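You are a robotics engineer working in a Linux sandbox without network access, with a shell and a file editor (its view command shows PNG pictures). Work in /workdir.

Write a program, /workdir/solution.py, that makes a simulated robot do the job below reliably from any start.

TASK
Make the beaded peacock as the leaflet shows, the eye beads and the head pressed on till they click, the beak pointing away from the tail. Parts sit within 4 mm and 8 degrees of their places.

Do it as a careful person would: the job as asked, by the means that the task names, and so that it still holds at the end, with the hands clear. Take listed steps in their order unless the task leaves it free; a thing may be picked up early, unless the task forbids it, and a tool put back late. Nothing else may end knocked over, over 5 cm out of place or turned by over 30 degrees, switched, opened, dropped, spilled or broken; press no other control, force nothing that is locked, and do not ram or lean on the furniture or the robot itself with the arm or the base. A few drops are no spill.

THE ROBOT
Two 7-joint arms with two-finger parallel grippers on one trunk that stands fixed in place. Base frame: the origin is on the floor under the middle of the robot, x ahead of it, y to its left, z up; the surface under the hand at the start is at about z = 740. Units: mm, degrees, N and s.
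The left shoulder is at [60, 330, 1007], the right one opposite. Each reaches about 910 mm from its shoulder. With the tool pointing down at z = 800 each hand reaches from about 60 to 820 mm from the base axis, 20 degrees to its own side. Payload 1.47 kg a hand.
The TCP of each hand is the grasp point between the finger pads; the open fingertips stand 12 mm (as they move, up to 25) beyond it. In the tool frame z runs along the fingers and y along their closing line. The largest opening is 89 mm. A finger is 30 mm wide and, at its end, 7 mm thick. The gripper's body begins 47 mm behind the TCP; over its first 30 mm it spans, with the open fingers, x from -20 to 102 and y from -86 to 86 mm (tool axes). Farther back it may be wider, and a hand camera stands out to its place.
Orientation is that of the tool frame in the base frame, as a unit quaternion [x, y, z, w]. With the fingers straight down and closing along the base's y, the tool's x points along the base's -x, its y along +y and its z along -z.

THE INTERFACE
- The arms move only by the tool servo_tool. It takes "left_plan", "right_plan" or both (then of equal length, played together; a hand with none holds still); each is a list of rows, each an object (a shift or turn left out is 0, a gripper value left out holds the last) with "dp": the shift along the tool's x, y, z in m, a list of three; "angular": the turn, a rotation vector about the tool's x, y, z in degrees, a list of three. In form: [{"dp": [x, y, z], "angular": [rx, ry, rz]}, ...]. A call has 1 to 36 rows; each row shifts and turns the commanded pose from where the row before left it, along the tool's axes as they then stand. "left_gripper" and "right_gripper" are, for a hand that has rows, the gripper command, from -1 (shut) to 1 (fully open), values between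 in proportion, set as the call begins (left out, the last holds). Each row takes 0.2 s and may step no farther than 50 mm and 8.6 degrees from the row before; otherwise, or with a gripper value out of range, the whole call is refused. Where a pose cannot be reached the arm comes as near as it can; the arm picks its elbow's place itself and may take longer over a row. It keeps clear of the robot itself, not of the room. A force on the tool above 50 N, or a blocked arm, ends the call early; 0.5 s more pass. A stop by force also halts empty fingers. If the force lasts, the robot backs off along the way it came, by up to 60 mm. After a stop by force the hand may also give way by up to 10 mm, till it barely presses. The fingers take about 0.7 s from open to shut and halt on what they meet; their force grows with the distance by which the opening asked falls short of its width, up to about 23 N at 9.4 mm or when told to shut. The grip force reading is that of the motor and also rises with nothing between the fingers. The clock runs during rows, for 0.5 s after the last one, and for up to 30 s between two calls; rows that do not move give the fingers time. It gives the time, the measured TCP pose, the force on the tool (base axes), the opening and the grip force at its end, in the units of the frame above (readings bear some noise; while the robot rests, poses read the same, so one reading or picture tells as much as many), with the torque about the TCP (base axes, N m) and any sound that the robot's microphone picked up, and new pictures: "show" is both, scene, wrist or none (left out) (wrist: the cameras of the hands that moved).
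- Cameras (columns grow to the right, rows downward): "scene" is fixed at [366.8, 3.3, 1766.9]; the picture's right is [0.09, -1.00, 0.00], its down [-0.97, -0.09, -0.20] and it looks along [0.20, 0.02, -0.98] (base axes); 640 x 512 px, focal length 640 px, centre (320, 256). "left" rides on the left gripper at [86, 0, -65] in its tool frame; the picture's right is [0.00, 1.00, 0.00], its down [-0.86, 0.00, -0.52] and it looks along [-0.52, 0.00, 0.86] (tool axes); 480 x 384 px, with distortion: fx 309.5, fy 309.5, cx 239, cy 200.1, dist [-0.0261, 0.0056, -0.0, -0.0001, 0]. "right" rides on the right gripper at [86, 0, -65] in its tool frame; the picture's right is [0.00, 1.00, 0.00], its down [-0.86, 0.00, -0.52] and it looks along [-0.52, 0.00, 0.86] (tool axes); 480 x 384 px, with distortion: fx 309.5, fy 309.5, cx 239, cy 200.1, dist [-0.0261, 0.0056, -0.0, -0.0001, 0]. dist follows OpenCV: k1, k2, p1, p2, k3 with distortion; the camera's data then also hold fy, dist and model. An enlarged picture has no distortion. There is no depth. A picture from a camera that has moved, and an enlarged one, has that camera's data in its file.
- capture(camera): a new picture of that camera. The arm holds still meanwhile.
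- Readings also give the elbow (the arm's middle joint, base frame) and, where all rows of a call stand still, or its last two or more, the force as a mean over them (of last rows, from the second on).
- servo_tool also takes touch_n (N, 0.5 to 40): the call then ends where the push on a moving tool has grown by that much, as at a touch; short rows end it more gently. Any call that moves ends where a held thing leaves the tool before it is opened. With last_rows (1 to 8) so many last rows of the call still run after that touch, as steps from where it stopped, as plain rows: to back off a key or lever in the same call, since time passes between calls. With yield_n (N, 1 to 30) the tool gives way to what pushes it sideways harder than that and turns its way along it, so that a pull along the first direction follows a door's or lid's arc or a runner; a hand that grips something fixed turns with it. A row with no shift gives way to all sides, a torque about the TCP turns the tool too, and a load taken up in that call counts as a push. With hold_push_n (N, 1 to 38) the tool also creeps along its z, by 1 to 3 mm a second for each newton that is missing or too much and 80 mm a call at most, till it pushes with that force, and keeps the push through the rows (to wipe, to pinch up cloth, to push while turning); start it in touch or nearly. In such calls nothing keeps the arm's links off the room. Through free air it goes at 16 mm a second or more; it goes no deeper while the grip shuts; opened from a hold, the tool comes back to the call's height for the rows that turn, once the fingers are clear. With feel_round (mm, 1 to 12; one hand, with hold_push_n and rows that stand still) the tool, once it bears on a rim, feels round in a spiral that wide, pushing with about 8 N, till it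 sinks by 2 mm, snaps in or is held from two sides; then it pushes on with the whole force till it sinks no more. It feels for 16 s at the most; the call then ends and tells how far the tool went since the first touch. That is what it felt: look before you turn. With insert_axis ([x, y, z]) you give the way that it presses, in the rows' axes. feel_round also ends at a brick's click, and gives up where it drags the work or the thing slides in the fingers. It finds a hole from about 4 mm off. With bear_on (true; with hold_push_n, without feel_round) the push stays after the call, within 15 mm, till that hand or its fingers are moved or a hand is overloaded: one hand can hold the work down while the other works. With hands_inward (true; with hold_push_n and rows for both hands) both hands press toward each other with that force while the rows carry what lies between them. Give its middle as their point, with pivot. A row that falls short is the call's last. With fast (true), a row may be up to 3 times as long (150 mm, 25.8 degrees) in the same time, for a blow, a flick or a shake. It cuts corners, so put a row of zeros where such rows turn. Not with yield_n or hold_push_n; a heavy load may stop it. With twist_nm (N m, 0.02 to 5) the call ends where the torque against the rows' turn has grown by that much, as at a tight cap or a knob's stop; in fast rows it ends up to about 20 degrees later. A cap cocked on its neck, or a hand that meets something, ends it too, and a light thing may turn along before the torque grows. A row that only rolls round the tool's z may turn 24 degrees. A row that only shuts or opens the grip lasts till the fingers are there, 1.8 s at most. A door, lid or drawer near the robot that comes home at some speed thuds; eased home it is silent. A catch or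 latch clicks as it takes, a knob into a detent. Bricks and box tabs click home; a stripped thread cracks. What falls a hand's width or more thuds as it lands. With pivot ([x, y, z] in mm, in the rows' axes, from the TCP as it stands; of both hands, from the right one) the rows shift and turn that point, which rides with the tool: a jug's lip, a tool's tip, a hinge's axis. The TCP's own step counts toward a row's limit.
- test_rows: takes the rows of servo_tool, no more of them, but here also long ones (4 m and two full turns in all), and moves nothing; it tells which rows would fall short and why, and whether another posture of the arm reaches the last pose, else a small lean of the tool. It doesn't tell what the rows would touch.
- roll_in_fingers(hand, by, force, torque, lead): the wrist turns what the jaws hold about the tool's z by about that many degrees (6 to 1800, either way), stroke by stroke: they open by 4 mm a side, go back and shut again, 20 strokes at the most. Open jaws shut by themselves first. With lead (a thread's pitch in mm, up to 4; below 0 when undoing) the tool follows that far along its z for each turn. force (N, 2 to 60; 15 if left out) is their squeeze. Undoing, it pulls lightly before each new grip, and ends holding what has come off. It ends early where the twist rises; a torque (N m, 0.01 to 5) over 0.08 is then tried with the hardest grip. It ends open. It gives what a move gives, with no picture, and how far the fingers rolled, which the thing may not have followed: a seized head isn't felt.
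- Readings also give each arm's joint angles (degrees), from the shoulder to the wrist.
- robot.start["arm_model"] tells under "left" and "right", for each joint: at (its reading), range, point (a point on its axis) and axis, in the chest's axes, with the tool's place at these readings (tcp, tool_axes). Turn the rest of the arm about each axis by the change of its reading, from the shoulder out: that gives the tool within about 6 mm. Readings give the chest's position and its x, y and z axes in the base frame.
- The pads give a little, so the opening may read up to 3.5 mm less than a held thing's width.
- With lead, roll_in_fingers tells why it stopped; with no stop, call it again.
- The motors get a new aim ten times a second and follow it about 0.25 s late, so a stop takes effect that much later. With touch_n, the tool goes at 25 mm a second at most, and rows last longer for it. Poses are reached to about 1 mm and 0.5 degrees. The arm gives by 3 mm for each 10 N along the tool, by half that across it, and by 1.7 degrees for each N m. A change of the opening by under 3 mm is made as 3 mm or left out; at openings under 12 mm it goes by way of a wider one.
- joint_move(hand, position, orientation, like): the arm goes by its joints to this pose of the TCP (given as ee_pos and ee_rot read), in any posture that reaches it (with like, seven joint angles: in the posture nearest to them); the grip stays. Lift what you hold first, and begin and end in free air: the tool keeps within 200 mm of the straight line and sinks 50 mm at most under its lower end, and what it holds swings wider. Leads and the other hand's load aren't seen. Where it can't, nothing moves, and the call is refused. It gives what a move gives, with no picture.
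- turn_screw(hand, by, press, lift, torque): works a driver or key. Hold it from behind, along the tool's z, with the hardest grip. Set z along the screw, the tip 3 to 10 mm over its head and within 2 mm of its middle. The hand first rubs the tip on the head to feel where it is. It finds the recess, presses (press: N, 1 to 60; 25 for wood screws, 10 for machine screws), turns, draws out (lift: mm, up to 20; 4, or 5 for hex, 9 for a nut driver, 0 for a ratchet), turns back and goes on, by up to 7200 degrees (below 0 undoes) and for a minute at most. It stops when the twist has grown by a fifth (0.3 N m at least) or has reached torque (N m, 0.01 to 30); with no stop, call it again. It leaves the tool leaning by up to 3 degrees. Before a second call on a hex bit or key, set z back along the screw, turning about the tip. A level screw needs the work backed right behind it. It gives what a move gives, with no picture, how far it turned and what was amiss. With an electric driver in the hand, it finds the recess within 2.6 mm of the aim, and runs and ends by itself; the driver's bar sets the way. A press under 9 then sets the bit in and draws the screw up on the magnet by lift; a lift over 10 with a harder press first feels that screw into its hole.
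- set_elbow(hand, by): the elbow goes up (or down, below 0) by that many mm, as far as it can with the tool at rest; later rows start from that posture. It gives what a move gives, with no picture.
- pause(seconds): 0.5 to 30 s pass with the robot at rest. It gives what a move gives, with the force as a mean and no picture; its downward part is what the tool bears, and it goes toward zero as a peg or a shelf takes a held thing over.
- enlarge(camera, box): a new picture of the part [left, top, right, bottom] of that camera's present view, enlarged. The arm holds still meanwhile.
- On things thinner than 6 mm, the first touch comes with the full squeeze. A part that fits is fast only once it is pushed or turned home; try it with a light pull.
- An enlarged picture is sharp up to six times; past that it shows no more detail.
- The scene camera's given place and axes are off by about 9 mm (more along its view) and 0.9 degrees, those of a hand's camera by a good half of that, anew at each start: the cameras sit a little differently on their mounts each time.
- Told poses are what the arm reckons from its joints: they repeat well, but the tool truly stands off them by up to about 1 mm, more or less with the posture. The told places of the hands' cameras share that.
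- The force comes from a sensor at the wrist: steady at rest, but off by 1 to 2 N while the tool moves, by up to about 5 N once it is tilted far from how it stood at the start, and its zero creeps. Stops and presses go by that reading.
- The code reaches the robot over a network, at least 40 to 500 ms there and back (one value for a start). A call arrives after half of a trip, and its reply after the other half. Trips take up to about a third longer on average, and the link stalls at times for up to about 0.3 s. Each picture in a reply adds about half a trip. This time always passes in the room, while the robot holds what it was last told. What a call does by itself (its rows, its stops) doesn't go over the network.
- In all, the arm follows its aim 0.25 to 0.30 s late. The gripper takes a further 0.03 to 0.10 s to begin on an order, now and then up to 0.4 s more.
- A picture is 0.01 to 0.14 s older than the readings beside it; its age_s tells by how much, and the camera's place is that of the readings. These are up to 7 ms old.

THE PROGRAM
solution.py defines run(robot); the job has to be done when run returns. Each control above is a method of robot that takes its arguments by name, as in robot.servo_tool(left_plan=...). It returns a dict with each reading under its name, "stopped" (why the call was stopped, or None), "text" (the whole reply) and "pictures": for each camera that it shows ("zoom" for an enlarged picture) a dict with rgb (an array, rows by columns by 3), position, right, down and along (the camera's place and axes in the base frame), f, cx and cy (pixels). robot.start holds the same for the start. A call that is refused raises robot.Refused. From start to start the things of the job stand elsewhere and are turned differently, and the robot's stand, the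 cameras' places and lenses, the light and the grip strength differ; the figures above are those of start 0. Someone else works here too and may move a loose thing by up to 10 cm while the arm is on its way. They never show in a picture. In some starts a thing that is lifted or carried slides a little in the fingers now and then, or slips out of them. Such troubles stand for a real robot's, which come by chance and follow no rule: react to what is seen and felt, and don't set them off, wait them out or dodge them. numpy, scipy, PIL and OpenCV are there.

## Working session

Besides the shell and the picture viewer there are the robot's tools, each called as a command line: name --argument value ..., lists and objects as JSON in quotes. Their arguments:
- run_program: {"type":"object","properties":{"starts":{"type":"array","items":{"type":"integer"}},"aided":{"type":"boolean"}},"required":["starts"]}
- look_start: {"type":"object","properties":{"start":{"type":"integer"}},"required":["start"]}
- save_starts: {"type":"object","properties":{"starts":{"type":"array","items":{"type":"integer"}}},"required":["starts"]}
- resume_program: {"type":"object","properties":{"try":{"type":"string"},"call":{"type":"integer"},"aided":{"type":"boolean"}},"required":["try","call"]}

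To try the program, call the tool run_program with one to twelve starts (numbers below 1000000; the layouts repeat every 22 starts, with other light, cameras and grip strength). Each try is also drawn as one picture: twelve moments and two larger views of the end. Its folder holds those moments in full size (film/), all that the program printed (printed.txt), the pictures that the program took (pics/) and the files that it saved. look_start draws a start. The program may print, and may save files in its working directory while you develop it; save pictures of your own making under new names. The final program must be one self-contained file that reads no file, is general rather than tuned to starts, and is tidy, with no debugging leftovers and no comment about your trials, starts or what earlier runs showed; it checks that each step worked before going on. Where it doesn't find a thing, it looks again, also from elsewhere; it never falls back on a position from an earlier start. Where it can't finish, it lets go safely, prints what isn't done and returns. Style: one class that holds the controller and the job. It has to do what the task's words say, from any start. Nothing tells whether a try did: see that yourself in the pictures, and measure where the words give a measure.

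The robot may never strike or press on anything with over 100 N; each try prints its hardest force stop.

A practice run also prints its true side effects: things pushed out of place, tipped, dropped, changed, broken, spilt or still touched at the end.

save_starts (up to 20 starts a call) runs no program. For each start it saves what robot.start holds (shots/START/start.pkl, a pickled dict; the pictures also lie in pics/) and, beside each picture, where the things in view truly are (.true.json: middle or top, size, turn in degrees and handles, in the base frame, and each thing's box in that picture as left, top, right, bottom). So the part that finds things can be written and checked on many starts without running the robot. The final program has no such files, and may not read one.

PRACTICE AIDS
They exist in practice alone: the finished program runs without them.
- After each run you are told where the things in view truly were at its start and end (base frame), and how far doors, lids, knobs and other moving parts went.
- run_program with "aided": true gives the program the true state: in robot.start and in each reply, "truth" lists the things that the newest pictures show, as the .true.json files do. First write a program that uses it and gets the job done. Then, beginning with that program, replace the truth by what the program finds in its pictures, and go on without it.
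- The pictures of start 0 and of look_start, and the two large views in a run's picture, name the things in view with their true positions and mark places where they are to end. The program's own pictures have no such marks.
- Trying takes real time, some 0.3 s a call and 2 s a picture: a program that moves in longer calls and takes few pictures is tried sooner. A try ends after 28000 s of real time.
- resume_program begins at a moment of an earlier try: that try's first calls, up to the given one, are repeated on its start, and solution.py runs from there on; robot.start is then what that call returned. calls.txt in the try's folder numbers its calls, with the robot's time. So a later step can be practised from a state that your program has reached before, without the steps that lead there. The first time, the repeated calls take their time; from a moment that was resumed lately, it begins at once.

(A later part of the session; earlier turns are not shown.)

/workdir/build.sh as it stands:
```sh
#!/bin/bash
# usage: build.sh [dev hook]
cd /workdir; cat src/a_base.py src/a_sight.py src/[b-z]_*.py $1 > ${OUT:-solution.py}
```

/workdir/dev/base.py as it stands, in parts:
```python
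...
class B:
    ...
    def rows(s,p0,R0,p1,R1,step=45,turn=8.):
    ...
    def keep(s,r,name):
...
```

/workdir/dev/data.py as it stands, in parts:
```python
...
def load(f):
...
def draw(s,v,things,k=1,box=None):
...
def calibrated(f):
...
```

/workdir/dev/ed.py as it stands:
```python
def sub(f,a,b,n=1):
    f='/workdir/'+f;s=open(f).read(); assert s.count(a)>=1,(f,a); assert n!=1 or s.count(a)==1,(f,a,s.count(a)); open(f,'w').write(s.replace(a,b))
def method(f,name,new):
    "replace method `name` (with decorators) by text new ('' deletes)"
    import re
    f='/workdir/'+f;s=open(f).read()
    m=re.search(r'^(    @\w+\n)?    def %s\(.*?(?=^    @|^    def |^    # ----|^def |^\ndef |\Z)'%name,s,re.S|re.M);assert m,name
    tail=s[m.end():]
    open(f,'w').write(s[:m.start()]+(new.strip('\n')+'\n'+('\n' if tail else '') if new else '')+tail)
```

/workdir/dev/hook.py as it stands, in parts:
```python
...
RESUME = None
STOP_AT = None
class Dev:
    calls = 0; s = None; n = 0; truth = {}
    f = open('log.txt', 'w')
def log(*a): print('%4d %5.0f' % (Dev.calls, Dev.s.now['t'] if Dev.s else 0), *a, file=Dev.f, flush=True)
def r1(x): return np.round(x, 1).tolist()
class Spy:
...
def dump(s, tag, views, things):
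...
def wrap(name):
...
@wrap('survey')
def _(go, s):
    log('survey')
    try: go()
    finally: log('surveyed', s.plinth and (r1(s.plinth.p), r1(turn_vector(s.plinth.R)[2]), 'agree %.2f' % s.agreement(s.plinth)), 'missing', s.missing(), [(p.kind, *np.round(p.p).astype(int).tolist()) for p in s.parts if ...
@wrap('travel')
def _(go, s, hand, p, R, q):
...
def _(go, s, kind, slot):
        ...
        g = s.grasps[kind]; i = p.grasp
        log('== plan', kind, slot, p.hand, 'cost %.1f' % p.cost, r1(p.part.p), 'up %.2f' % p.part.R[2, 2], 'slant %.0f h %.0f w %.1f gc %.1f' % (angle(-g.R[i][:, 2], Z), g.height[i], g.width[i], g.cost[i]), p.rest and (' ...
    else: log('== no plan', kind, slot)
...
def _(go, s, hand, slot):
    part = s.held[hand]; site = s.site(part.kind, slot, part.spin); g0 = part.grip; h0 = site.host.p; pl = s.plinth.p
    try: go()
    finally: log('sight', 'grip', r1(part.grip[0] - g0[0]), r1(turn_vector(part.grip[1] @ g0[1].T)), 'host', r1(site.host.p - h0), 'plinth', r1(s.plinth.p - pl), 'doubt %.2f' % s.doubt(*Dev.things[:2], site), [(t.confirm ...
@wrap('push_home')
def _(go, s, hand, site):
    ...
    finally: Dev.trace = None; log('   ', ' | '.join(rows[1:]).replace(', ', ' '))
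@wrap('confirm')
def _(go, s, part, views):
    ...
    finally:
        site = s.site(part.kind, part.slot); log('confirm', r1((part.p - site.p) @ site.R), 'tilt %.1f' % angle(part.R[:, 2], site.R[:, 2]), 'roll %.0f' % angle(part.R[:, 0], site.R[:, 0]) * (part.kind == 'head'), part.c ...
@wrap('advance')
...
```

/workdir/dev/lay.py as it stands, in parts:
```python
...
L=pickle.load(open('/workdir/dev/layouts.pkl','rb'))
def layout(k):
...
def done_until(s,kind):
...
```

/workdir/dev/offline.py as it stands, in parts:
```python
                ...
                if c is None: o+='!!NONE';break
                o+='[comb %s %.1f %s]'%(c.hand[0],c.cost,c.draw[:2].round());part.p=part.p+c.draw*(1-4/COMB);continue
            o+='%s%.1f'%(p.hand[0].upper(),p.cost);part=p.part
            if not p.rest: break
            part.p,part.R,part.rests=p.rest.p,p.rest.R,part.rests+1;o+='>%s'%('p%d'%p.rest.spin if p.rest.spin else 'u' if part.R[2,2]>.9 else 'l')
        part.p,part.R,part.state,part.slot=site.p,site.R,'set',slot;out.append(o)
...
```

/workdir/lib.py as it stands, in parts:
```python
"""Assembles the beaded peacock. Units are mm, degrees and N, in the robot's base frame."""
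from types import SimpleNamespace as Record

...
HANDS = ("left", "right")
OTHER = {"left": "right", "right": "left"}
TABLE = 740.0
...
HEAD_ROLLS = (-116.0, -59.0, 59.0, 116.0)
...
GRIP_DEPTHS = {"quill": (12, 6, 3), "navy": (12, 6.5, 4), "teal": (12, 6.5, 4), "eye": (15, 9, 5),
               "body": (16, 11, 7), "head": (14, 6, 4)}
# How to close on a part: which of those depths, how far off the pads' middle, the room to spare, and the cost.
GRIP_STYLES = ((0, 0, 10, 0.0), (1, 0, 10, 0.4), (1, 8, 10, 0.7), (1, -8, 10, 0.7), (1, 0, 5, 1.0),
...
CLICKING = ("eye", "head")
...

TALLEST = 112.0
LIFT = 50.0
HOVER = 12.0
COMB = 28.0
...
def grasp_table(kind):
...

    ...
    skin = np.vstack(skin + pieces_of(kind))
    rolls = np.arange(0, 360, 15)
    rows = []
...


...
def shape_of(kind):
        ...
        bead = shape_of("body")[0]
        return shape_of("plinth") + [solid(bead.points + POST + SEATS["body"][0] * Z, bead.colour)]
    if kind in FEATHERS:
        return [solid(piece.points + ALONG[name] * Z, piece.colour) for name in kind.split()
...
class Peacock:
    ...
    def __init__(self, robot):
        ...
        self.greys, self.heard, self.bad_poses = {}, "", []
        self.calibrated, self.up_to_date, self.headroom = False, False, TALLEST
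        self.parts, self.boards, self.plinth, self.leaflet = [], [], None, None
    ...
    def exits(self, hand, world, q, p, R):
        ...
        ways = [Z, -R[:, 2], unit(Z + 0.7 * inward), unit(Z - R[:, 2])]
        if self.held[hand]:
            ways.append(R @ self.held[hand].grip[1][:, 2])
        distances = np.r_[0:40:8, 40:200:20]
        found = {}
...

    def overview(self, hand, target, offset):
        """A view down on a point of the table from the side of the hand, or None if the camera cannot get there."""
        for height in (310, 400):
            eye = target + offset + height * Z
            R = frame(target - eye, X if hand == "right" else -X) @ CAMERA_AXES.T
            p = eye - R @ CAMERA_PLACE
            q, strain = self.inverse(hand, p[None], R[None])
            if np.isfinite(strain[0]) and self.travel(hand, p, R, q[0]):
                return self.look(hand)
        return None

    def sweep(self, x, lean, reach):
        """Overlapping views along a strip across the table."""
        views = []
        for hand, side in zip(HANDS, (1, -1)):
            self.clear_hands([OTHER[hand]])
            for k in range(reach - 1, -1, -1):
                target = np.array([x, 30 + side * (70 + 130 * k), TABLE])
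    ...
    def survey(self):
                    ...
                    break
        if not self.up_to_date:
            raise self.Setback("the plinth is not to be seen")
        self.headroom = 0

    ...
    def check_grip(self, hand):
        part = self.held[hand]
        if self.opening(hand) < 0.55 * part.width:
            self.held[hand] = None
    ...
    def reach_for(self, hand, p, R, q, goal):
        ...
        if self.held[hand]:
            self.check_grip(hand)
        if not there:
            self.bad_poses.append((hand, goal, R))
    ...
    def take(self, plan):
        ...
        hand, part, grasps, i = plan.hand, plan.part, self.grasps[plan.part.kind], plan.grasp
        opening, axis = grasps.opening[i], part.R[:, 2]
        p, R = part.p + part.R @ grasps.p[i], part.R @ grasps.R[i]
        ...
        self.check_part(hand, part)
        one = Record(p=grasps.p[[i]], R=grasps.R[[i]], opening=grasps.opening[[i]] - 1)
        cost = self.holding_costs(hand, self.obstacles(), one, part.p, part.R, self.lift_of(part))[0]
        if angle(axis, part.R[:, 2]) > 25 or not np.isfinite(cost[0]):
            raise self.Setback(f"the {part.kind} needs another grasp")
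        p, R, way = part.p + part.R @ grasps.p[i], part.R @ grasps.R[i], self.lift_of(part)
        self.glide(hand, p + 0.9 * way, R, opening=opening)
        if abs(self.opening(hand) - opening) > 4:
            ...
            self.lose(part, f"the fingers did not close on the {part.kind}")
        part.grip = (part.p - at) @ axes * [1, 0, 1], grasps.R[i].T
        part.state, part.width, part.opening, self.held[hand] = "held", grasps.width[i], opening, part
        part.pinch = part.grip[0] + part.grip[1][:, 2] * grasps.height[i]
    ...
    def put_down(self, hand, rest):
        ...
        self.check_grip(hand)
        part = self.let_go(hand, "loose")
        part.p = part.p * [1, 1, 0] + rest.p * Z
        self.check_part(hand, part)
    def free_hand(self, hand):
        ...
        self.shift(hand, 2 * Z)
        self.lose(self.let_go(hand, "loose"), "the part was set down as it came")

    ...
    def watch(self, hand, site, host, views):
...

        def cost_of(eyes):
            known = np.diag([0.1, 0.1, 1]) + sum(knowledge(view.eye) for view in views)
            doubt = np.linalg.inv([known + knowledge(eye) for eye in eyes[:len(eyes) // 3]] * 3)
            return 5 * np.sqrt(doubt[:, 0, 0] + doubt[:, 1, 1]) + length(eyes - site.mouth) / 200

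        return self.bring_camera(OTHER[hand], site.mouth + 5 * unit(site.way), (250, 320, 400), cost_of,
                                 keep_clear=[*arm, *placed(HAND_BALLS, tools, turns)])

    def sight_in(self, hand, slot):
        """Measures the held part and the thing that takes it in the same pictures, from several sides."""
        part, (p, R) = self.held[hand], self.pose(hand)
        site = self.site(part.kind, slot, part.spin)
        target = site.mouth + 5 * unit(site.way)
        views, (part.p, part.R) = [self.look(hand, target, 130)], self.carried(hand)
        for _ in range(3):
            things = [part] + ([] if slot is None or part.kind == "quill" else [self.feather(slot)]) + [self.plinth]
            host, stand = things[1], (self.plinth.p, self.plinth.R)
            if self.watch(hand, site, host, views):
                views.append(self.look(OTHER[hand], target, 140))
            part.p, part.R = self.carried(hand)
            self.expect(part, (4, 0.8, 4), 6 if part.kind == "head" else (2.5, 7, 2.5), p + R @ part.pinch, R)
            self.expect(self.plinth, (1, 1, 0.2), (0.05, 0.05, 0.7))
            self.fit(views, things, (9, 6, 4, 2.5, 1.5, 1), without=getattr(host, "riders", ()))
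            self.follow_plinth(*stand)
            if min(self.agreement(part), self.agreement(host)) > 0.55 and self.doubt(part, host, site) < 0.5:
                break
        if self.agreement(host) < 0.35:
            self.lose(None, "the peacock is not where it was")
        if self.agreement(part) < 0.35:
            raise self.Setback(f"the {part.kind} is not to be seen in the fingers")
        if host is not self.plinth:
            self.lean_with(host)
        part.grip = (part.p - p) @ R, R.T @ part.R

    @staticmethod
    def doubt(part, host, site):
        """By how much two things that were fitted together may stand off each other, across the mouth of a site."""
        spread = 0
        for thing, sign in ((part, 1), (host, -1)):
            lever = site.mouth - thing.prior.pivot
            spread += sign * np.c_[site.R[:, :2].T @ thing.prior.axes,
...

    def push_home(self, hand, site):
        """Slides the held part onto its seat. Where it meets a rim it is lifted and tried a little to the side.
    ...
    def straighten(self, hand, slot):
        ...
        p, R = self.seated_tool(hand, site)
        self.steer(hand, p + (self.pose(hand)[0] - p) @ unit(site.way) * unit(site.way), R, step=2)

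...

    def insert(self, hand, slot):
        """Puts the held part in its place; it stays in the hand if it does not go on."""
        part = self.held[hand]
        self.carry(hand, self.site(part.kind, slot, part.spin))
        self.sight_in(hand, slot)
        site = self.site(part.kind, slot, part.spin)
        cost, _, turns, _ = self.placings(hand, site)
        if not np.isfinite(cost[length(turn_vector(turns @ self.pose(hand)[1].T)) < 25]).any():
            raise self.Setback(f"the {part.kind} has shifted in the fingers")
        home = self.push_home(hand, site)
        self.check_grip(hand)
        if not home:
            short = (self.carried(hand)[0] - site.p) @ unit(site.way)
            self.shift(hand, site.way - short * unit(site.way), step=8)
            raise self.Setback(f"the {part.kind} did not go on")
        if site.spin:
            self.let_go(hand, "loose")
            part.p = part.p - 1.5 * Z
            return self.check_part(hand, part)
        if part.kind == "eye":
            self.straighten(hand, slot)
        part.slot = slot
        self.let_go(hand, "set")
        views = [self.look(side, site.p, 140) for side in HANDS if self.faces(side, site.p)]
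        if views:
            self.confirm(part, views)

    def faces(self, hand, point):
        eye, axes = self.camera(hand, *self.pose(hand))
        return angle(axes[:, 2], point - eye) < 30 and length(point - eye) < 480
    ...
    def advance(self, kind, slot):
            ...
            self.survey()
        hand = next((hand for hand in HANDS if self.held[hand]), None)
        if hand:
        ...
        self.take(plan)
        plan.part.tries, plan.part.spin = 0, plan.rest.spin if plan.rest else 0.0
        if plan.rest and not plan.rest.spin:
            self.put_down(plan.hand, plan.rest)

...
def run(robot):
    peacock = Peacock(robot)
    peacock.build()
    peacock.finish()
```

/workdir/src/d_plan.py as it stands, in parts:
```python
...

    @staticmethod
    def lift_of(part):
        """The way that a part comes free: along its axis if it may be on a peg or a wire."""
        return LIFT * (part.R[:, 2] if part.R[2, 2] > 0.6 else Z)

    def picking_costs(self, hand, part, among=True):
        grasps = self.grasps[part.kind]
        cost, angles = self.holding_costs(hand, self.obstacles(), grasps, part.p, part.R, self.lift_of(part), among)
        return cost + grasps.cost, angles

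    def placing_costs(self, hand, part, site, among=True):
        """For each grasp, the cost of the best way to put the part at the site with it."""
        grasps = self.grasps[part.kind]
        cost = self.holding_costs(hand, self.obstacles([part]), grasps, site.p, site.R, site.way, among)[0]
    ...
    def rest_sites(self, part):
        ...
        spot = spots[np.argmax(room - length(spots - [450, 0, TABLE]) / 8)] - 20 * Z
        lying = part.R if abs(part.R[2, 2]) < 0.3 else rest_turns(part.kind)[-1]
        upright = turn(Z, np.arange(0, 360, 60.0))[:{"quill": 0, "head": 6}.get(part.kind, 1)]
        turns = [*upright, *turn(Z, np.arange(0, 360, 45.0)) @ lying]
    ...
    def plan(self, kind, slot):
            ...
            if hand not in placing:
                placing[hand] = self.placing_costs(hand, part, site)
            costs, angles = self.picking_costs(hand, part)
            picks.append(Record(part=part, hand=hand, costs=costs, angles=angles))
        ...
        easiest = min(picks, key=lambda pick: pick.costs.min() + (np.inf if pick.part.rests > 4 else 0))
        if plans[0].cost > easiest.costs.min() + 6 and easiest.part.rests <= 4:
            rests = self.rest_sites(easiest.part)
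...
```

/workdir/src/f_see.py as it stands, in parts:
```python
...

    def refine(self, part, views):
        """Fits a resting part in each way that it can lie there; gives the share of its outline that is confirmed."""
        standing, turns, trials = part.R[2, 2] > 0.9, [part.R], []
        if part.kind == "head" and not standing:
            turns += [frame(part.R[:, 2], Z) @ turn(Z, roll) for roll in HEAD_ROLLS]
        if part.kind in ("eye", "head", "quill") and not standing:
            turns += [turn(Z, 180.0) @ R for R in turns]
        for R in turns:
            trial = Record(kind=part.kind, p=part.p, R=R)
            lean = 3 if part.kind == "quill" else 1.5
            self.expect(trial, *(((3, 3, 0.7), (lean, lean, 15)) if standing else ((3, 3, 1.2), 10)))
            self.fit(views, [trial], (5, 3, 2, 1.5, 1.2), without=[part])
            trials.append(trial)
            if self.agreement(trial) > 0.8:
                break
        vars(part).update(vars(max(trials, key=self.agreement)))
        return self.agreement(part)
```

```bash
cd /workdir && python3 - <<'E'
import sys;sys.path.insert(0,'dev')
from ed import *
f='src/g_job.py'
method(f,'overview','''
    def overview(self, hand, target, offset):
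        """A view down on a point of the table, or None if the camera cannot get there.

        The wrist stays on the hand's own side of the camera unless the wall is in its way."""
        world, right = self.surroundings(hand), X if hand == "right" else -X
        for height, sign in ((310, 1), (310, -1), (400, 1), (400, -1)):
            eye = target + offset + height * Z
            eye[1] = max(eye[1], self.corner[1] + 110)
            R = frame(target - eye, sign * right)[None] @ CAMERA_AXES.T
            p = eye - R @ CAMERA_PLACE
            q, strain = self.inverse(hand, p, R)
            if (np.isfinite(strain[0]) and self.freedom(hand, world, q, p, R)[0] > OPEN_AIR
                    and self.travel(hand, p[0], R[0], q[0])):
                return self.look(hand)
        return None
''')
method(f,'calibrate','''
    def circle(self, hands, target, ways, size):
        """Views of a target from about each of the given ways, with each of the hands."""
        views = []
        for hand in hands:
            self.clear_hands([OTHER[hand]])
            for way in ways:
                if self.bring_camera(hand, target, (270, 320), slopes=(35, 50, 65),
                                     cost_of=lambda eyes: angle(eyes - target, way) / 10 + length(eyes - target) / 200):
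                    views.append(self.look(hand, target, size))
        return views

    def calibrate(self, views):
        """Finds how the cameras sit on their mounts, from views of the plinth from all round."""
        ways = turn(Z, np.array([180.0, 60, -60])) @ turn(Y, 38.0) @ Z
        views = views + self.circle(HANDS[::-1], self.plinth.p + 30 * Z, ways, 250)
        self.expect(self.plinth, (10, 10, 0.3), (0.1, 0.1, 8))
        self.fit(views, [self.plinth], (14, 10, 6, 3, 2, 1.5, 1), calibrate=True)
        self.calibrated = self.agreement(self.plinth) > 0.6
        if not self.calibrated:
            self.mounts = {hand: (CAMERA_PLACE, CAMERA_AXES) for hand in HANDS}

    def face_peacock(self, target, size):
        """Two views of a point of the peacock, from the side of its tail that is easier to see."""
        hand = min(HANDS, key=lambda hand: length(self.arms[hand].points[0] - target))
        front = self.plinth.R[:, 1] * (1 if self.plinth.R[0, 1] < -0.6 else -1)
        return self.circle([hand], target, turn(Z, np.array([-30.0, 30])) @ front + 0.8 * Z, size)
''')
method(f,'survey','''
    def search_seat(self, kind, slot):
        """Looks whether a part that is missed has slid onto its place."""
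        site = self.site(kind, slot)
        views = self.face_peacock(site.p, 140)
        part = Record(kind=kind, slot=slot, p=site.p, R=site.R, views=views, rests=0)
        if views and self.find_threaded(part, views) > 0.6:
            seated = (part.p - site.p) @ site.axis < 3.5 and kind not in CLICKING
            part.state = "set" if seated else "loose"
            self.parts.append(part)

    def survey(self):
        """Looks over the table afresh, and again from elsewhere and farther out while anything is missing."""
        views, kept = [], [part for part in self.parts if part.state != "loose"]
        for x, lean, reach in ((600, 60, 4), (610, -110, 4), (400, 50, 5), (780, -90, 5)):
            self.clear_hands()
            self.headroom = max([TALLEST] + [part.p[2] + 35 - TABLE for part in kept if part.state == "set"])
            views += self.sweep(x, lean, reach)
            if self.place_plinth(views):
                self.up_to_date, self.headroom, self.parts = True, 0, list(kept)
                self.find_furniture(views)
                self.find_parts(views)
                if self.undone() and self.undone()[0][0] in self.missing():
                    self.search_seat(*self.undone()[0])
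                if not self.missing():
                    break
        if not self.up_to_date:
            raise self.Setback("the plinth is not to be seen")
        self.headroom = 0
''')
sub(f,'''        if self.opening(hand) < 0.55 * part.width:''','''        if part and self.opening(hand) < 0.55 * part.width:''')
sub(f,'''        if self.held[hand]:
            self.check_grip(hand)
        if not there:''','''        self.check_grip(hand)
        if not there:''')
sub(f,'opening, axis = grasps.opening[i], part.R[:, 2]','opening, planned = grasps.opening[i], part.R')
sub(f,'if angle(axis, part.R[:, 2]) > 25 or not','if length(turn_vector(part.R @ planned.T)) > 20 or not')
method(f,'let_go','''
    def release(self, hand, state):
        """Opens the fingers and gives the part that they held."""
        part = self.held[hand]
        part.p, part.R = self.carried(hand)
        self.set_opening(hand, part.opening)
        part.state, part.views, part.rests, self.held[hand] = state, [], part.rests + 1, None
        return part

    def draw_back(self, hand):
        self.shift(hand, -40 * self.pose(hand)[1][:, 2], step=12)
''')
sub(f,'''        part = self.let_go(hand, "loose")
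''','''        part = self.release(hand, "loose")
        self.draw_back(hand)
''')
sub(f,'''        self.lose(self.let_go(hand, "loose"), "the part was set down as it came")''','''        part = self.release(hand, "loose")
        self.draw_back(hand)
        self.lose(part, f"the {part.kind} was set down as it came")''')
sub(f,'''        def cost_of(eyes):
            known = np.diag([0.1, 0.1, 1]) + sum(knowledge(view.eye) for view in views)
            doubt = np.linalg.inv([known + knowledge(eye) for eye in eyes[:len(eyes) // 3]] * 3)
            return 5 * np.sqrt(doubt[:, 0, 0] + doubt[:, 1, 1]) + length(eyes - site.mouth) / 200

        return self.bring_camera(OTHER[hand], site.mouth + 5 * unit(site.way), (250, 320, 400), cost_of,''',
'''        def cost_of(eyes):
            known = np.diag([0.1, 0.1, 1]) + sum(knowledge(view.eye) for view in views)
            doubt = np.linalg.inv([known + knowledge(eye) for eye in eyes[:len(eyes) // 3]] * 3)
            apart = np.min([angle(eyes - site.mouth, view.eye - site.mouth) for view in views], 0)
            return (5 * np.sqrt(doubt[:, 0, 0] + doubt[:, 1, 1]) + length(eyes - site.mouth) / 200
                    + np.where(apart < 18, np.inf, 0))

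        return self.bring_camera(OTHER[hand], site.mouth + 5 * site.axis, (250, 320, 400), cost_of,''')
method(f,'sight_in','''
    def sight_in(self, hand, slot):
        """Measures the held part and the thing that takes it in the same pictures, from several sides."""
        part, (p, R) = self.held[hand], self.pose(hand)
        site, body = self.site(part.kind, slot), self.part_at("body", None)
        target = site.mouth + 5 * site.axis
        views, (part.p, part.R) = [self.look(hand, target, 130)], self.carried(hand)
        self.plinth.kind = "plinth body" if body else "plinth"
        for attempt in range(3):
            things = [part] + ([] if slot is None or part.kind == "quill" else [self.feather(slot)]) + [self.plinth]
            host, stand = things[1], (self.plinth.p, self.plinth.R)
            if self.watch(hand, site, host, views):
                views.append(self.look(OTHER[hand], target, 140))
            elif attempt:
                break
            part.p, part.R = self.carried(hand)
            self.expect(part, (4, 0.8, 4), 6 if part.kind == "head" else (2.5, 7, 2.5), p + R @ part.pinch, R)
            self.expect(self.plinth, (1, 1, 0.2), (0.05, 0.05, 0.7))
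            self.fit(views, things, (9, 6, 4, 2.5, 1.5, 1), without=[body, *getattr(host, "riders", ())])
            self.follow_plinth(*stand)
            fitted = host
            if min(self.agreement(part), self.agreement(host)) > 0.55 and self.doubt(part, host, site) < 0.5:
                break
        self.check_grip(hand)
        if self.agreement(fitted) < 0.35:
            self.lose(None, "the peacock is not where it was")
        if self.agreement(part) < 0.35:
            raise self.Setback(f"the {part.kind} is not to be seen in the fingers")
        if fitted is not self.plinth:
            self.lean_with(fitted)
        part.grip = (part.p - p) @ R, R.T @ part.R
''')
method(f,'press','''
    def push_on(self, hand, course):
        """How hard the tool pushes along a course."""
        return (self.force(hand) - course.zero) @ course.axis

    def short_of(self, hand, course):
        """How far the tool still is from the end of a course."""
        return (self.pose(hand)[0] - course.end) @ course.axis

    def creep(self, hand, course, by, **options):
        """Moves the tool up a course. Sideways it gives way to forces, and makes up for the arm's sag
        once the course has a track to keep."""
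        aside = 0.1 * (self.force(hand) - course.zero)
        if course.track is not None:
            aside += 0.7 * (course.track - self.pose(hand)[0])
        self.shift(hand, aside + (by - aside @ course.axis) * course.axis, **options)

    def press(self, hand, course, limit, past=0):
        """Moves the tool down a course till it is `past` its end, pushes with `limit`, or something clicks."""
        for _ in range(36):
            short, push = self.short_of(hand, course), self.push_on(hand, course)
            if "snap" in self.heard or push > limit or short < 0.8 - past:
                break
            self.check_grip(hand)
            if push < 2 and short > 6:
                self.creep(hand, course, -short, step=4, touch_n=4)
            if self.short_of(hand, course) > short - 1:
                self.creep(hand, course, -2.2 if push > 6 else -1.6)
''')
method(f,'ease','''
    def ease(self, hand, course):
        """Takes the push off."""
        for _ in range(6):
            if self.push_on(hand, course) > 2:
                self.creep(hand, course, min(0.55 * self.push_on(hand, course), 6))
''')
method(f,'push_home','''
    def thread(self, hand, site):
        """Slides the held part on till it bears. Where it meets a rim, it is lifted and tried a little to the
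        side. Gives the tool's course toward the seat, or None if the part does not enter."""
        p, R = self.seated_tool(hand, site)
        self.steer(hand, p + (site.slide + 8) * site.axis, R, step=10)
        course, self.heard = Record(end=p, axis=site.axis, zero=self.force(hand), track=None), ""
        for aside in [np.zeros(3), *ring(np.zeros(3), site.axis, 2.4, 6)]:
            self.steer(hand, p + aside + (site.slide + 4) * site.axis, R, step=3)
            self.press(hand, course, 4)
            if self.short_of(hand, course) < site.slide - 3.5:
                course.track = self.pose(hand)[0]
                return course
            self.ease(hand, course)
            self.shift(hand, 4 * site.axis)
        return None

    def push_home(self, hand, site, course):
        """Pushes the held part, which is threaded on, onto its seat. Tells whether it clicked or, if it is
        of a kind that does not, whether it is so far on that it can be let go."""
        clicks = self.held[hand].kind in CLICKING
        if clicks or self.short_of(hand, course) > 2.5:
            self.press(hand, course, site.limit, 6 * clicks)
        short = self.short_of(hand, course)
        self.ease(hand, course)
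        return "snap" in self.heard if clicks else short < max(site.slide - 12, 2.5)

    def press_tip(self, hand, site, course):
        """Presses on the tip of a released eye bead with the fingers nearly shut; tells whether it clicked."""
        R, opening = self.pose(hand)[1], 13
        pads = course.end + corners(*hand_boxes(opening)[0]) @ R.T
        above = course.end + (26 - ((pads - site.p) @ site.axis).min()) * site.axis
        self.steer(hand, above, R, step=5, touch_n=6)
        self.set_opening(hand, opening)
        course.track, course.zero = above, self.force(hand)
        self.press(hand, course, site.limit)
        self.ease(hand, course)
        self.steer(hand, above, R, step=5)
        return "snap" in self.heard
''')
sub(f,'(self.pose(hand)[0] - p) @ unit(site.way) * unit(site.way), R, step=2)','(self.pose(hand)[0] - p) @ site.axis * site.axis, R, step=2)')
method(f,'confirm','''
    def find_threaded(self, part, views):
        """Fits a part at its site, seated or hanging above; gives the share of its outline that is confirmed."""
        site, trials = self.site(part.kind, part.slot), []
        pivot = self.plinth.p + self.plinth.R @ (POST if part.slot is None else HUB) + 28 * site.axis
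        for above in np.arange(0, site.slide, 8):
            trial = Record(kind=part.kind, p=site.p + above * site.axis, R=frame(site.axis, part.R[:, 0]))
            self.expect(trial, (0.7, 0.7, 3), (1.5, 1.5, 10), pivot, trial.R)
            self.fit(views, [trial], (5, 3, 1.5, 1), without=[part])
            trials.append(trial)
            if not above and (trial.shown.sum() < 25 or self.agreement(trial) > 0.6):
                break
        vars(part).update(vars(max(trials, key=self.agreement)))
        return self.agreement(part)

    def confirm(self, part, views):
        """Checks that a part sits on its seat, the head with its beak away from the tail. One that is on but
        does not sit so counts as loose again."""
        site = self.site(part.kind, part.slot)
        if self.find_threaded(part, views) < 0.3 and part.shown.sum() >= 25:
            self.lose(part, f"the {part.kind} is not at its place")
        if (part.p - site.p) @ site.axis > 3.5 or (part.kind == "head" and angle(part.R[:, 0], site.R[:, 0]) > 7):
            part.state, part.views = "loose", views
            raise self.Setback(f"the {part.kind} does not sit right")
''')
method(f,'insert','''
    def insert(self, hand, slot):
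        """Puts the held part in its place; it stays in the hand if it does not go on."""
        part = self.held[hand]
        self.carry(hand, self.site(part.kind, slot))
        self.sight_in(hand, slot)
        site = self.site(part.kind, slot)
        cost, _, turns, _ = self.placings(hand, site)
        if not np.isfinite(cost[length(turn_vector(turns @ self.pose(hand)[1].T)) < 25]).any():
            raise self.Setback(f"the {part.kind} has shifted in the fingers")
        course = self.thread(hand, site)
        home = course and self.push_home(hand, site, course)
        self.check_grip(hand)
        if not home and not (course and part.kind == "eye"):
            self.shift(hand, site.way - (self.carried(hand)[0] - site.p) @ site.axis * site.axis, step=8)
            raise self.Setback(f"the {part.kind} did not go on")
        if part.kind == "eye":
            self.straighten(hand, slot)
        self.release(hand, "set").slot = slot
        if not home:
            home, part.p = self.press_tip(hand, site, course), site.p
        self.draw_back(hand)
        if not home:
            part.state = "loose"
            raise self.Setback("the eye did not click")
        views = [self.look(side, site.p, 140) for side in HANDS if self.faces(side, site.p)]
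        if views:
            self.confirm(part, views)
''')
sub(f,'''        if not self.up_to_date:
            self.survey()
        hand = next''','''        hand = next''')
sub(f,'''        plan.part.tries, plan.part.spin = 0, plan.rest.spin if plan.rest else 0.0
        if plan.rest and not plan.rest.spin:
''','''        plan.part.tries = 0
        if plan.rest:
''')
method(f,'build','''
    def inspect(self):
        """Looks the finished peacock over."""
        views = self.face_peacock(self.plinth.p + 100 * Z, 240)
        for step in STEPS if views else ():
            self.confirm(self.part_at(*step), views)

    def build(self):
        """Works through the leaflet's steps in their order, and gives up on one that fails again and again."""
        setbacks = Counter()
        while max(setbacks.values(), default=0) < PATIENCE:
            steps = self.undone()
            try:
                if not self.up_to_date:
                    self.survey()
                elif steps:
                    self.advance(*steps[0])
                else:
                    return self.inspect()
            except self.Setback as setback:
                print("Trying again:", setback)
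                setbacks[len(steps)] += 1
''')
sub(f,'''    peacock.build()
    peacock.finish()''','''    try:
        peacock.build()
    finally:
        peacock.finish()''')
f='src/a_base.py'
sub(f,'from types import','from collections import Counter\nfrom types import')
sub(f,'TALLEST = 112.0\n','PATIENCE = 15\nTALLEST = 112.0\n')
f='dev/hook.py'
sub(f,"r1(p.rest.p), p.rest.spin)","r1(p.rest.p), 'up %.1f' % p.rest.R[2, 2])")
sub(f,"site = s.site(part.kind, slot, part.spin); g0 = part.grip; h0 = site.host.p; pl","site = s.site(part.kind, slot); g0 = part.grip; pl")
sub(f,"'host', r1(site.host.p - h0)","'mouth', r1(s.site(part.kind, slot).mouth - site.mouth)")
s=open(f).read();a=s.index("@wrap('push_home')");b=s.index("@wrap('confirm')")
s=s[:a]+'''def traced(name):
    @wrap(name)
    def _(go, s, hand, site, course=None):
        p = course.end if course else s.seated_tool(hand, site)[0]; z = course.zero if course else s.force(hand); rows = []
        Dev.trace = lambda h, r, k: rows.append('%s F%s' % (r1((np.array(r[h + '_ee_pos']) - p) @ site.R), r1((np.array(r[h + '_wrist_force']) - z) @ site.R)) + ('*' if r.get('heard') else ''))
        if name == 'push_home' and SOFT and s.held[hand].kind == 'eye': site = Record(**{**vars(site), 'limit': 6})
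        ok = None
        try: ok = go() if name != 'push_home' else Dev.push_home(s, hand, site, course); return ok
        finally: Dev.trace = None; log(name, bool(ok), 'opening', s.opening(hand), ' | '.join(rows[name == 'thread':]).replace(', ', ' '))
Dev.push_home = Peacock.push_home
for n in ('thread', 'push_home', 'press_tip'): traced(n)
@wrap('plan_combing')
def _(go, s, part):
    t = time.process_time(); p = go()
    log('comb plan', part.kind, r1(part.p), p and (p.hand, 'cost %.1f' % p.cost, 'draw', r1(p.draw), 'off', r1(p.p - part.p), 'lean %.0f' % angle(p.R[:, 2], -Z), 'open %.0f' % p.opening), 'cpu %.0f' % (time.process_time() - t)); return p
@wrap('search_seat')
def _(go, s, kind, slot):
    n = len(s.parts); go(); log('search_seat', kind, slot, len(s.parts) > n and s.parts[-1].state, Dev.things[0].kind == kind and '%.2f' % s.agreement(Dev.things[0]))
@wrap('inspect')
def _(go, s):
    log('inspect'); Dev.quiet = True
    try: go()
    finally: Dev.quiet = False; log('inspected', dump(s, 'inspect', Dev.views, [p for p in s.parts if p.state == 'set']))
Dev.quiet = False
'''+s[b:]
s=s.replace("part.shown.tolist(), dump(s, 'confirm', views, [part]))","part.shown.tolist(), part.kind if Dev.quiet else dump(s, 'confirm', views, [part]))")
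s=s.replace("STOP_AT = None\n","STOP_AT = None\nSOFT = False\nprint_ = print\ndef print(*a, **k):\n    if k or 'again' not in str(a[0]): print_(*a, **k)\n")
s=s.replace("def _(go, s):\n    log('survey')\n    try: go()\n","def _(go, s):\n    log('survey')\n    try: go()\n    except s.Setback as e: log('SETBACK', e); raise\n")
open(f,'w').write(s)
sub('dev/offline.py',"'p%d'%p.rest.spin if p.rest.spin else 'u'","'u'")
sub('dev/offline.py',"o+='[comb %s %.1f %s]'%(c.hand[0],c.cost,c.draw[:2].round());part.p=part.p+c.draw*(1-4/COMB)","o+='[comb %s %.1f %s lean %.0f z %.1f]'%(c.hand[0],c.cost,c.draw[:2].round(),angle(c.R[:,2],-Z),c.p[2]-part.p[2]);part.p=part.p+c.draw-4*unit(c.draw)")
sub('dev/lay.py',"    return s\n","    s.corner=np.mean([b.p for b in s.boards],0)*[1,1,0]+CORNER+TABLE*Z;s.headroom=0\n    return s\n")
E
OUT=lib.py ./build.sh && (python3 dev/offline.py head 0 2 3 6 7 8 > /tmp/o1 2>&1 & python3 dev/offline.py head 11 13 16 19 20 21 > /tmp/o2 2>&1; wait; cat /tmp/o1 /tmp/o2); awk '/plan head/{f=1} f' runs/019_start3/log.txt | grep -e surveyed | cut -c1-200
```

```text
0 3s hR5.3
2 3s hR9.2
3 68s h[comb r -4.0 [34. 34.] lean 30 z 23.8][comb r -6.0 [ 7. 27.] lean 0 z 17.0][comb r -5.9 [ 14. -24.] lean 0 z 20.2][comb r -5.3 [-7. 27.] lean 0 z 18.5][comb r -5.6 [-7. 27.] lean 0 z 18.5]
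6 56s h[comb l -3.6 [-34. -34.] lean 30 z 26.1][comb r -6.2 [-24. -14.] lean 0 z 20.9][comb r -6.6 [  0. -28.] lean 0 z 21.7][comb r -6.6 [  0. -28.] lean 0 z 21.7][comb r -6.6 [  0. -28.] lean 0 z 21.7]
7 5s h[comb r -5.2 [-12. -46.] lean 0 z 21.3]R4.2
8 2s hR4.7
11 11s hR17.2>lL8.0
13 56s h[comb r -2.4 [  0. -48.] lean 0 z 21.7][comb r -5.3 [27. -7.] lean 0 z 19.3][comb r -3.7 [27.  7.] lean 0 z 17.1][comb r -5.9 [-27.  -7.] lean 0 z 17.1][comb r -3.7 [27.  7.] lean 0 z 17.1]
16 8s hR13.1
19 11s hR12.7>lL4.6
20 56s h[comb r -4.1 [28.  0.] lean 0 z 29.8][comb r -6.1 [-0. 28.] lean 0 z 17.0][comb r -6.0 [-0. 28.] lean 0 z 17.0][comb r -5.9 [  0. -28.] lean 0 z 17.0][comb r -6.0 [-0. 28.] lean 0 z 17.0]
21 47s h[comb r -2.3 [-24.  41.] lean 0 z 22.4][comb r -6.1 [-14.  24.] lean 0 z 22.4][comb r -6.1 [-27.   7.] lean 0 z 20.4][comb r -6.1 [  0. -28.] lean 0 z 21.0][comb r -6.1 [  0. -28.] lean 0 z 21.0]
 655  1000 surveyed ([603.8, 23.6, 740.6], -21.3, 'agree 0.88') missing [] [('head', 732, -283, 749)]
 698  1083 surveyed ([603.9, 23.4, 740.6], -21.3, 'agree 0.90') missing [] [('head', 732, -284, 749)]
 741  1167 surveyed ([603.6, 23.4, 740.7], -21.3, 'agree 0.89') missing [] [('head', 742, -286, 750)]
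```

```bash
cd /workdir && cat > /tmp/t.py <<'E'
import sys;sys.path.insert(0,'/workdir/dev')
from lay import *
s=layout('6');done_until(s,'head');h=[p for p in s.parts if p.kind=='head'][0];g=s.grasps['head']
slant=angle(-g.R[:,:,2],Z).round()
print(len(slant),h.p,h.R[:,2].round(2).tolist())
def table(c,tag):
    print(tag,' '.join('%d:%.1f(%d)'%(a,c[slant==a].min(),np.isfinite(c[slant==a]).sum()) for a in np.unique(slant)))
rests=s.rest_sites(h)
for hand in HANDS:
    table(s.placing_costs(hand,h,s.site('head',None)),'post '+hand)
    for r in rests[:3]: table(s.placing_costs(hand,h,r),'upright '+hand)
for r in rests[6:9]:
    h.p,h.R=r.p,r.R;print(r.p,r.R[:,2].round(2).tolist());table(s.picking_costs('right',h)[0],'pick')
    c=s.picking_costs('right',h)[0]
    for i in np.flatnonzero(np.isfinite(c)&(slant<70)): print('  ',slant[i],g.height[i],g.cost[i],round(c[i],1))
for a in (30,45,60,75):
    m=(slant==a)&(g.cost>2.4);print(a,sorted(set(zip(g.height[m].tolist(),g.cost[m].round(1).tolist()))),m.sum())
E
python3 /tmp/t.py
```

```text
6940 [ 518.1 -198.7  749.1] [0.93, -0.37, 0.08]
post left 0:inf(0) 15:inf(0) 30:inf(0) 45:3.3(4) 60:3.6(2) 75:1.5(8) 90:1.8(10) 105:inf(0) 120:inf(0)
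upright left 0:0.2(169) 15:0.3(283) 30:0.4(150) 45:0.4(92) 60:0.4(76) 75:1.9(7) 90:inf(0) 105:inf(0) 120:inf(0)
upright left 0:0.2(196) 15:0.3(308) 30:0.3(240) 45:0.3(156) 60:0.3(103) 75:1.9(19) 90:inf(0) 105:inf(0) 120:inf(0)
upright left 0:0.2(198) 15:0.3(283) 30:0.3(164) 45:0.3(106) 60:0.4(65) 75:1.9(1) 90:inf(0) 105:inf(0) 120:inf(0)
post right 0:0.4(76) 15:0.4(163) 30:0.4(174) 45:0.5(172) 60:0.5(134) 75:1.0(91) 90:1.6(80) 105:inf(0) 120:inf(0)
upright right 0:0.2(169) 15:0.3(283) 30:0.4(150) 45:0.4(92) 60:0.4(72) 75:1.9(7) 90:inf(0) 105:inf(0) 120:inf(0)
upright right 0:0.2(196) 15:0.3(289) 30:0.3(221) 45:0.3(139) 60:0.4(64) 75:3.7(1) 90:inf(0) 105:inf(0) 120:inf(0)
upright right 0:0.2(198) 15:0.3(306) 30:0.3(164) 45:0.3(106) 60:0.3(72) 75:1.9(12) 90:inf(0) 105:inf(0) 120:inf(0)
[440.    0.  750.6] [0.93, -0.37, 0.08]
pick 0:inf(0) 15:inf(0) 30:inf(0) 45:inf(0) 60:inf(0) 75:4.8(6) 90:4.3(16) 105:8.3(4) 120:8.7(2)
[440.    0.  750.6] [0.92, 0.39, 0.08]
pick 0:inf(0) 15:inf(0) 30:inf(0) 45:inf(0) 60:5.4(4) 75:4.8(12) 90:4.3(20) 105:8.3(4) 120:9.0(2)
   60.0 -8 3.0 5.4
   60.0 -8 3.0 5.8
   60.0 -15 4.5 7.5
   60.0 -15 4.5 7.9
[440.    0.  750.6] [0.37, 0.93, 0.08]
pick 0:inf(0) 15:inf(0) 30:inf(0) 45:inf(0) 60:5.4(8) 75:4.8(12) 90:4.3(20) 105:8.3(4) 120:8.8(2)
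   60.0 -8 3.0 5.4
   60.0 -8 3.0 6.1
   60.0 -8 3.0 6.6
   60.0 -8 3.0 6.1
   60.0 0 3.0 6.0
   60.0 0 3.0 6.0
   60.0 -15 4.5 7.5
   60.0 -15 4.5 8.7
30 [(-15, 2.5), (-15, 2.9), (-15, 4.0), (-15, 4.5), (-8, 2.5), (-8, 3.0), (0, 2.5), (0, 3.0)] 220
45 [(-15, 2.5), (-15, 2.9), (-15, 4.0), (-15, 4.5), (-8, 2.5), (-8, 3.0), (0, 2.5), (0, 3.0)] 292
60 [(-15, 2.5), (-15, 2.9), (-15, 4.0), (-15, 4.5), (-8, 2.5), (-8, 3.0), (0, 2.5), (0, 3.0)] 356
75 [(-15, 2.5), (-15, 2.9), (-15, 4.0), (-15, 4.5), (-8, 2.5), (-8, 3.0), (0, 2.5), (0, 3.0)] 424
```

```bash
cd /workdir && python3 - <<'E'
import sys;sys.path.insert(0,'dev')
from ed import *
f='src/d_plan.py'
method(f,'picking_costs','''
    @staticmethod
    def gripping_frame(part):
        """A part's frame, turned a little about its axis so that some of its grasps come from straight above."""
        roll = angle_about(part.R[:, 2], part.R[:, 0], Z) if part.R[2, 2] < 0.95 else 0
        return part.R @ turn(Z, (roll + ROLL_STEP / 2) % ROLL_STEP - ROLL_STEP / 2)

    def picking_costs(self, hand, part, among=True):
        grasps = self.grasps[part.kind]
        cost, angles = self.holding_costs(hand, self.obstacles(), grasps, part.p, self.gripping_frame(part),
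                                          self.lift_of(part), among)
        return cost + grasps.cost, angles
''')
sub(f,'''        lying = part.R if abs(part.R[2, 2]) < 0.3 else rest_turns(part.kind)[-1]
''','''        roll = min(HEAD_ROLLS, key=lambda roll: abs(roll - angle_about(part.R[:, 2], Z, part.R[:, 0])))
        lying = frame(X, Z) @ turn(Z, roll)
''')
sub(f,'''                placing[hand] = self.placing_costs(hand, part, site)
''','''                placing[hand] = self.placing_costs(hand, part, site) + (kind in CLICKING) * self.grasps[kind].cost
''')
sub(f,'easiest.costs.min() + 6 and','easiest.costs.min() + 5 and')
f='src/a_base.py'
sub(f,'rolls = np.arange(0, 360, 15)','rolls = np.arange(0, 360, ROLL_STEP)')
sub(f,'"head": (14, 6, 4)}\n','"head": (14, 6, 3.5)}\nROLL_STEP = 15\n')
f='src/g_job.py'
sub(f,'''        opening, planned = grasps.opening[i], part.R
        p, R = part.p + part.R @ grasps.p[i], part.R @ grasps.R[i]
''','''        opening, planned = grasps.opening[i], self.gripping_frame(part)
        p, R = part.p + planned @ grasps.p[i], planned @ grasps.R[i]
''')
sub(f,'''        one = Record(p=grasps.p[[i]], R=grasps.R[[i]], opening=grasps.opening[[i]] - 1)
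        cost = self.holding_costs(hand, self.obstacles(), one, part.p, part.R, self.lift_of(part))[0]
        if length(turn_vector(part.R @ planned.T)) > 20 or not np.isfinite(cost[0]):
            raise self.Setback(f"the {part.kind} needs another grasp")
        p, R, way = part.p + part.R @ grasps.p[i], part.R @ grasps.R[i], self.lift_of(part)
''','''        found, way = frame(part.R[:, 2], planned[:, 0]), self.lift_of(part)
        one = Record(p=grasps.p[[i]] + 0.5 * found[2], R=grasps.R[[i]], opening=grasps.opening[[i]] - 1)
        cost = self.holding_costs(hand, self.obstacles(), one, part.p, found, way)[0]
        if length(turn_vector(part.R @ planned.T)) > 22 or not np.isfinite(cost[0]):
            raise self.Setback(f"the {part.kind} needs another grasp")
        p, R = part.p + found @ grasps.p[i], found @ grasps.R[i]
''')
sub(f,'''        part.grip = (part.p - at) @ axes * [1, 0, 1], grasps.R[i].T
''','''        part.grip = (part.p - at) @ axes * [1, 0, 1], R.T @ part.R
''')
method('src/f_see.py','refine','''
    def refine(self, part, views):
        """Fits a resting part in each way that it can lie there; gives the share of its outline that is confirmed."""
        axis, trials = part.R[:, 2], []
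        if axis[2] > 0.9:
            guesses = [(part.R, 0.7, (3, 3, 15) if part.kind == "quill" else (1.5, 1.5, 15))]
        else:
            turns = [part.R]
            if part.kind == "head":
                turns += [frame(axis, Z) @ turn(Z, roll) for roll in HEAD_ROLLS]
            if part.kind in ("eye", "head", "quill"):
                turns += [turn(Z, 180.0) @ R for R in turns]
            guesses = [(R, 1.0, (10, 1.5 if part.kind == "head" else 6, 10)) for R in turns]
        for R, rise, twists in guesses + [(None, 4, 20)]:
            best = max(trials, key=self.agreement, default=part)
            if trials and self.agreement(best) > (0.5 if R is None else 0.8):
                break
            trial = Record(kind=part.kind, p=part.p, R=best.R if R is None else R)
            self.expect(trial, (3, 3, rise), twists, axes=frame(Z, axis))
            self.fit(views, [trial], (5, 3, 2, 1.5, 1.2) if R is not None else (9, 7, 5, 3, 2, 1.5), without=[part])
            trials.append(trial)
        vars(part).update(vars(max(trials, key=self.agreement)))
        return self.agreement(part)
''')
E
cat > /tmp/fix.py <<'E'
import sys;sys.path.insert(0,'/workdir/dev')
from lay import *
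# refit the stored layouts with the present refine
out={}
for k in sys.argv[1:]:
    s,views,strips,T=calibrated(k);s.headroom=0;s.find_furniture(strips);t=time.time();s.find_parts(strips)
    h=[p for p in s.parts if p.kind=='head']
    print(k,'%.0fs'%(time.time()-t),s.missing(),'cloth',len(s.cloth),len(s.cloth) and (s.cloth.min(0)[:2],s.cloth.max(0)[:2]),s.corner,[(p.p,round(p.R[2,2],2),round(angle_about(p.R[:,2],Z,p.R[:,0])),round(s.agreement(p),2)) for p in h],'min agree %.2f'%min(s.agreement(p) for p in s.parts),flush=True)
    d=L[k];d['parts']=[{a:b for a,b in vars(p).items() if a in('kind','p','R','state','rests')} for p in s.parts];out[k]=d
pickle.dump(out,open('/tmp/L%s.pkl'%sys.argv[1],'wb'))
E
OUT=lib.py ./build.sh && (python3 /tmp/fix.py 0 2 3 6 7 8 > /tmp/o1 2>&1 & python3 /tmp/fix.py 11 13 16 19 20 21 > /tmp/o2 2>&1; wait; cat /tmp/o1 /tmp/o2)
```

```text
0 4s [] cloth 63 (array([500., 480.]), array([660., 680.])) [1039.8 -649.8  740. ] [(array([ 605.9, -140.5,  757.9]), np.float64(0.0), -60, np.float64(0.82))] min agree 0.63
2 4s [] cloth 59 (array([460., 440.]), array([600., 640.])) [ 989.6 -699.8  740. ] [(array([ 469.3, -193. ,  748.7]), np.float64(0.01), -59, np.float64(0.74))] min agree 0.55
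3 4s [] cloth 60 (array([500., 480.]), array([660., 660.])) [1039.8 -649.7  740. ] [(array([ 730.4, -282.1,  749.1]), np.float64(0.0), -76, np.float64(0.65))] min agree 0.52
6 4s [] cloth 64 (array([500., 440.]), array([660., 640.])) [1040.1 -700.3  740. ] [(array([ 518.6, -198.3,  750.4]), np.float64(0.03), -104, np.float64(0.74))] min agree 0.65
7 4s [] cloth 52 (array([460., 480.]), array([600., 660.])) [ 989.7 -649.4  740. ] [(array([ 562.6, -209. ,  757.7]), np.float64(0.0), -59, np.float64(0.75))] min agree 0.59
8 4s [] cloth 64 (array([560., 440.]), array([700., 640.])) [1089.9 -700.3  740. ] [(array([ 624.7, -266.8,  757.8]), np.float64(-0.01), -60, np.float64(0.84))] min agree 0.64
11 4s [] cloth 47 (array([460., 480.]), array([600., 660.])) [ 989.6 -649.4  740. ] [(array([ 690.3, -276.7,  748.7]), np.float64(0.01), -72, np.float64(0.72))] min agree 0.60
13 4s [] cloth 52 (array([460., 480.]), array([600., 660.])) [ 990.4 -650.2  740. ] [(array([ 539.3, -208.3,  757.8]), np.float64(0.01), -57, np.float64(0.84))] min agree 0.57
16 4s [] cloth 64 (array([500., 380.]), array([660., 580.])) [1040.  -750.2  740. ] [(array([ 648. , -317.5,  757.6]), np.float64(0.0), -58, np.float64(0.84))] min agree 0.59
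19 5s [] cloth 53 (array([460., 480.]), array([600., 660.])) [ 990.  -649.8  740. ] [(array([ 582. , -268.8,  757.4]), np.float64(0.01), -60, np.float64(0.73))] min agree 0.58
20 4s [] cloth 64 (array([500., 480.]), array([660., 680.])) [1039.7 -644.8  740. ] [(array([ 734.3, -217.2,  750.3]), np.float64(-0.0), -62, np.float64(0.56))] min agree 0.56
21 4s [] cloth 39 (array([560., 580.]), array([700., 680.])) [1096.6 -546.6  740. ] [(array([571.7, -70.1, 750.2]), np.float64(0.0), -107, np.float64(0.7))] min agree 0.70
```

```bash
cd /workdir && sed -i 's/guesses = \[(R, 1.0, (10, 1.5 if part.kind == "head" else 6, 10)) for R in turns\]/guesses = [(R, 1.0, (5, 1.5 if part.kind == "head" else 6, 10)) for R in turns]/' src/f_see.py && OUT=lib.py ./build.sh && (python3 /tmp/fix.py 0 2 3 6 7 8 > /tmp/o1 2>&1 & python3 /tmp/fix.py 11 13 16 19 20 21 > /tmp/o2 2>&1; wait; cat /tmp/o1 /tmp/o2 | sed 's/cloth.*\] \[(/ /;s/np.float64//g') && python3 -c "
import pickle
L={**pickle.load(open('/tmp/L0.pkl','rb')),**pickle.load(open('/tmp/L11.pkl','rb'))};pickle.dump(L,open('dev/layouts.pkl','wb'))" && (python3 dev/offline.py head 0 2 3 6 7 8 > /tmp/o1 2>&1 & python3 dev/offline.py head 11 13 16 19 20 21 > /tmp/o2 2>&1; wait; cat /tmp/o1 /tmp/o2)
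```

```text
0 4s []  array([ 605.9, -140.4,  757.9]), (0.0), -60, (0.83))] min agree 0.63
2 4s []  array([ 469.3, -193. ,  748.6]), (0.01), -58, (0.75))] min agree 0.55
3 4s []  array([ 730.6, -282.2,  749. ]), (-0.0), -60, (0.55))] min agree 0.52
6 4s []  array([ 518.5, -198.4,  750.4]), (0.02), -115, (0.68))] min agree 0.65
7 4s []  array([ 562.6, -209. ,  757.7]), (-0.0), -59, (0.77))] min agree 0.59
8 4s []  array([ 624.7, -266.8,  757.8]), (-0.0), -60, (0.83))] min agree 0.61
11 4s []  array([ 690.4, -276.7,  748.6]), (0.01), -60, (0.68))] min agree 0.60
13 4s []  array([ 539.3, -208.3,  757.8]), (0.01), -58, (0.84))] min agree 0.57
16 4s []  array([ 648. , -317.5,  757.6]), (0.0), -58, (0.85))] min agree 0.59
19 4s []  array([ 582. , -268.8,  757.4]), (0.01), -60, (0.73))] min agree 0.58
20 4s []  array([ 734.4, -217.3,  750.3]), (-0.0), -60, (0.59))] min agree 0.59
21 4s []  array([571.6, -70.1, 750.3]), (-0.0), -114, (0.66))] min agree 0.66
0 2s hR6.2
2 8s hR12.3
3 11s h[comb r -4.3 [24. 41.] lean 0 z 17.7]R11.1
6 10s hR10.8>uR1.3
7 5s h[comb r -5.2 [-12. -46.] lean 0 z 21.3]R4.5
8 2s hR5.1
11 10s hR12.1>lL4.6
13 42s h[comb r -2.4 [  0. -48.] lean 0 z 21.7][comb r -5.3 [27. -7.] lean 0 z 19.3][comb r -3.7 [27.  7.] lean 0 z 17.1][comb r -5.9 [-27.  -7.] lean 0 z 17.1][comb r -3.7 [27.  7.] lean 0 z 17.1]
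16 6s hR16.2
19 7s hR12.3>lL4.7
20 37s h[comb r -4.5 [28.  0.] lean 0 z 28.0][comb r -6.1 [-0. 28.] lean 0 z 17.0][comb r -6.0 [-0. 28.] lean 0 z 17.0][comb r -5.9 [  0. -28.] lean 0 z 17.0][comb r -6.0 [-0. 28.] lean 0 z 17.0]
21 8s hL11.2>uL1.3
```

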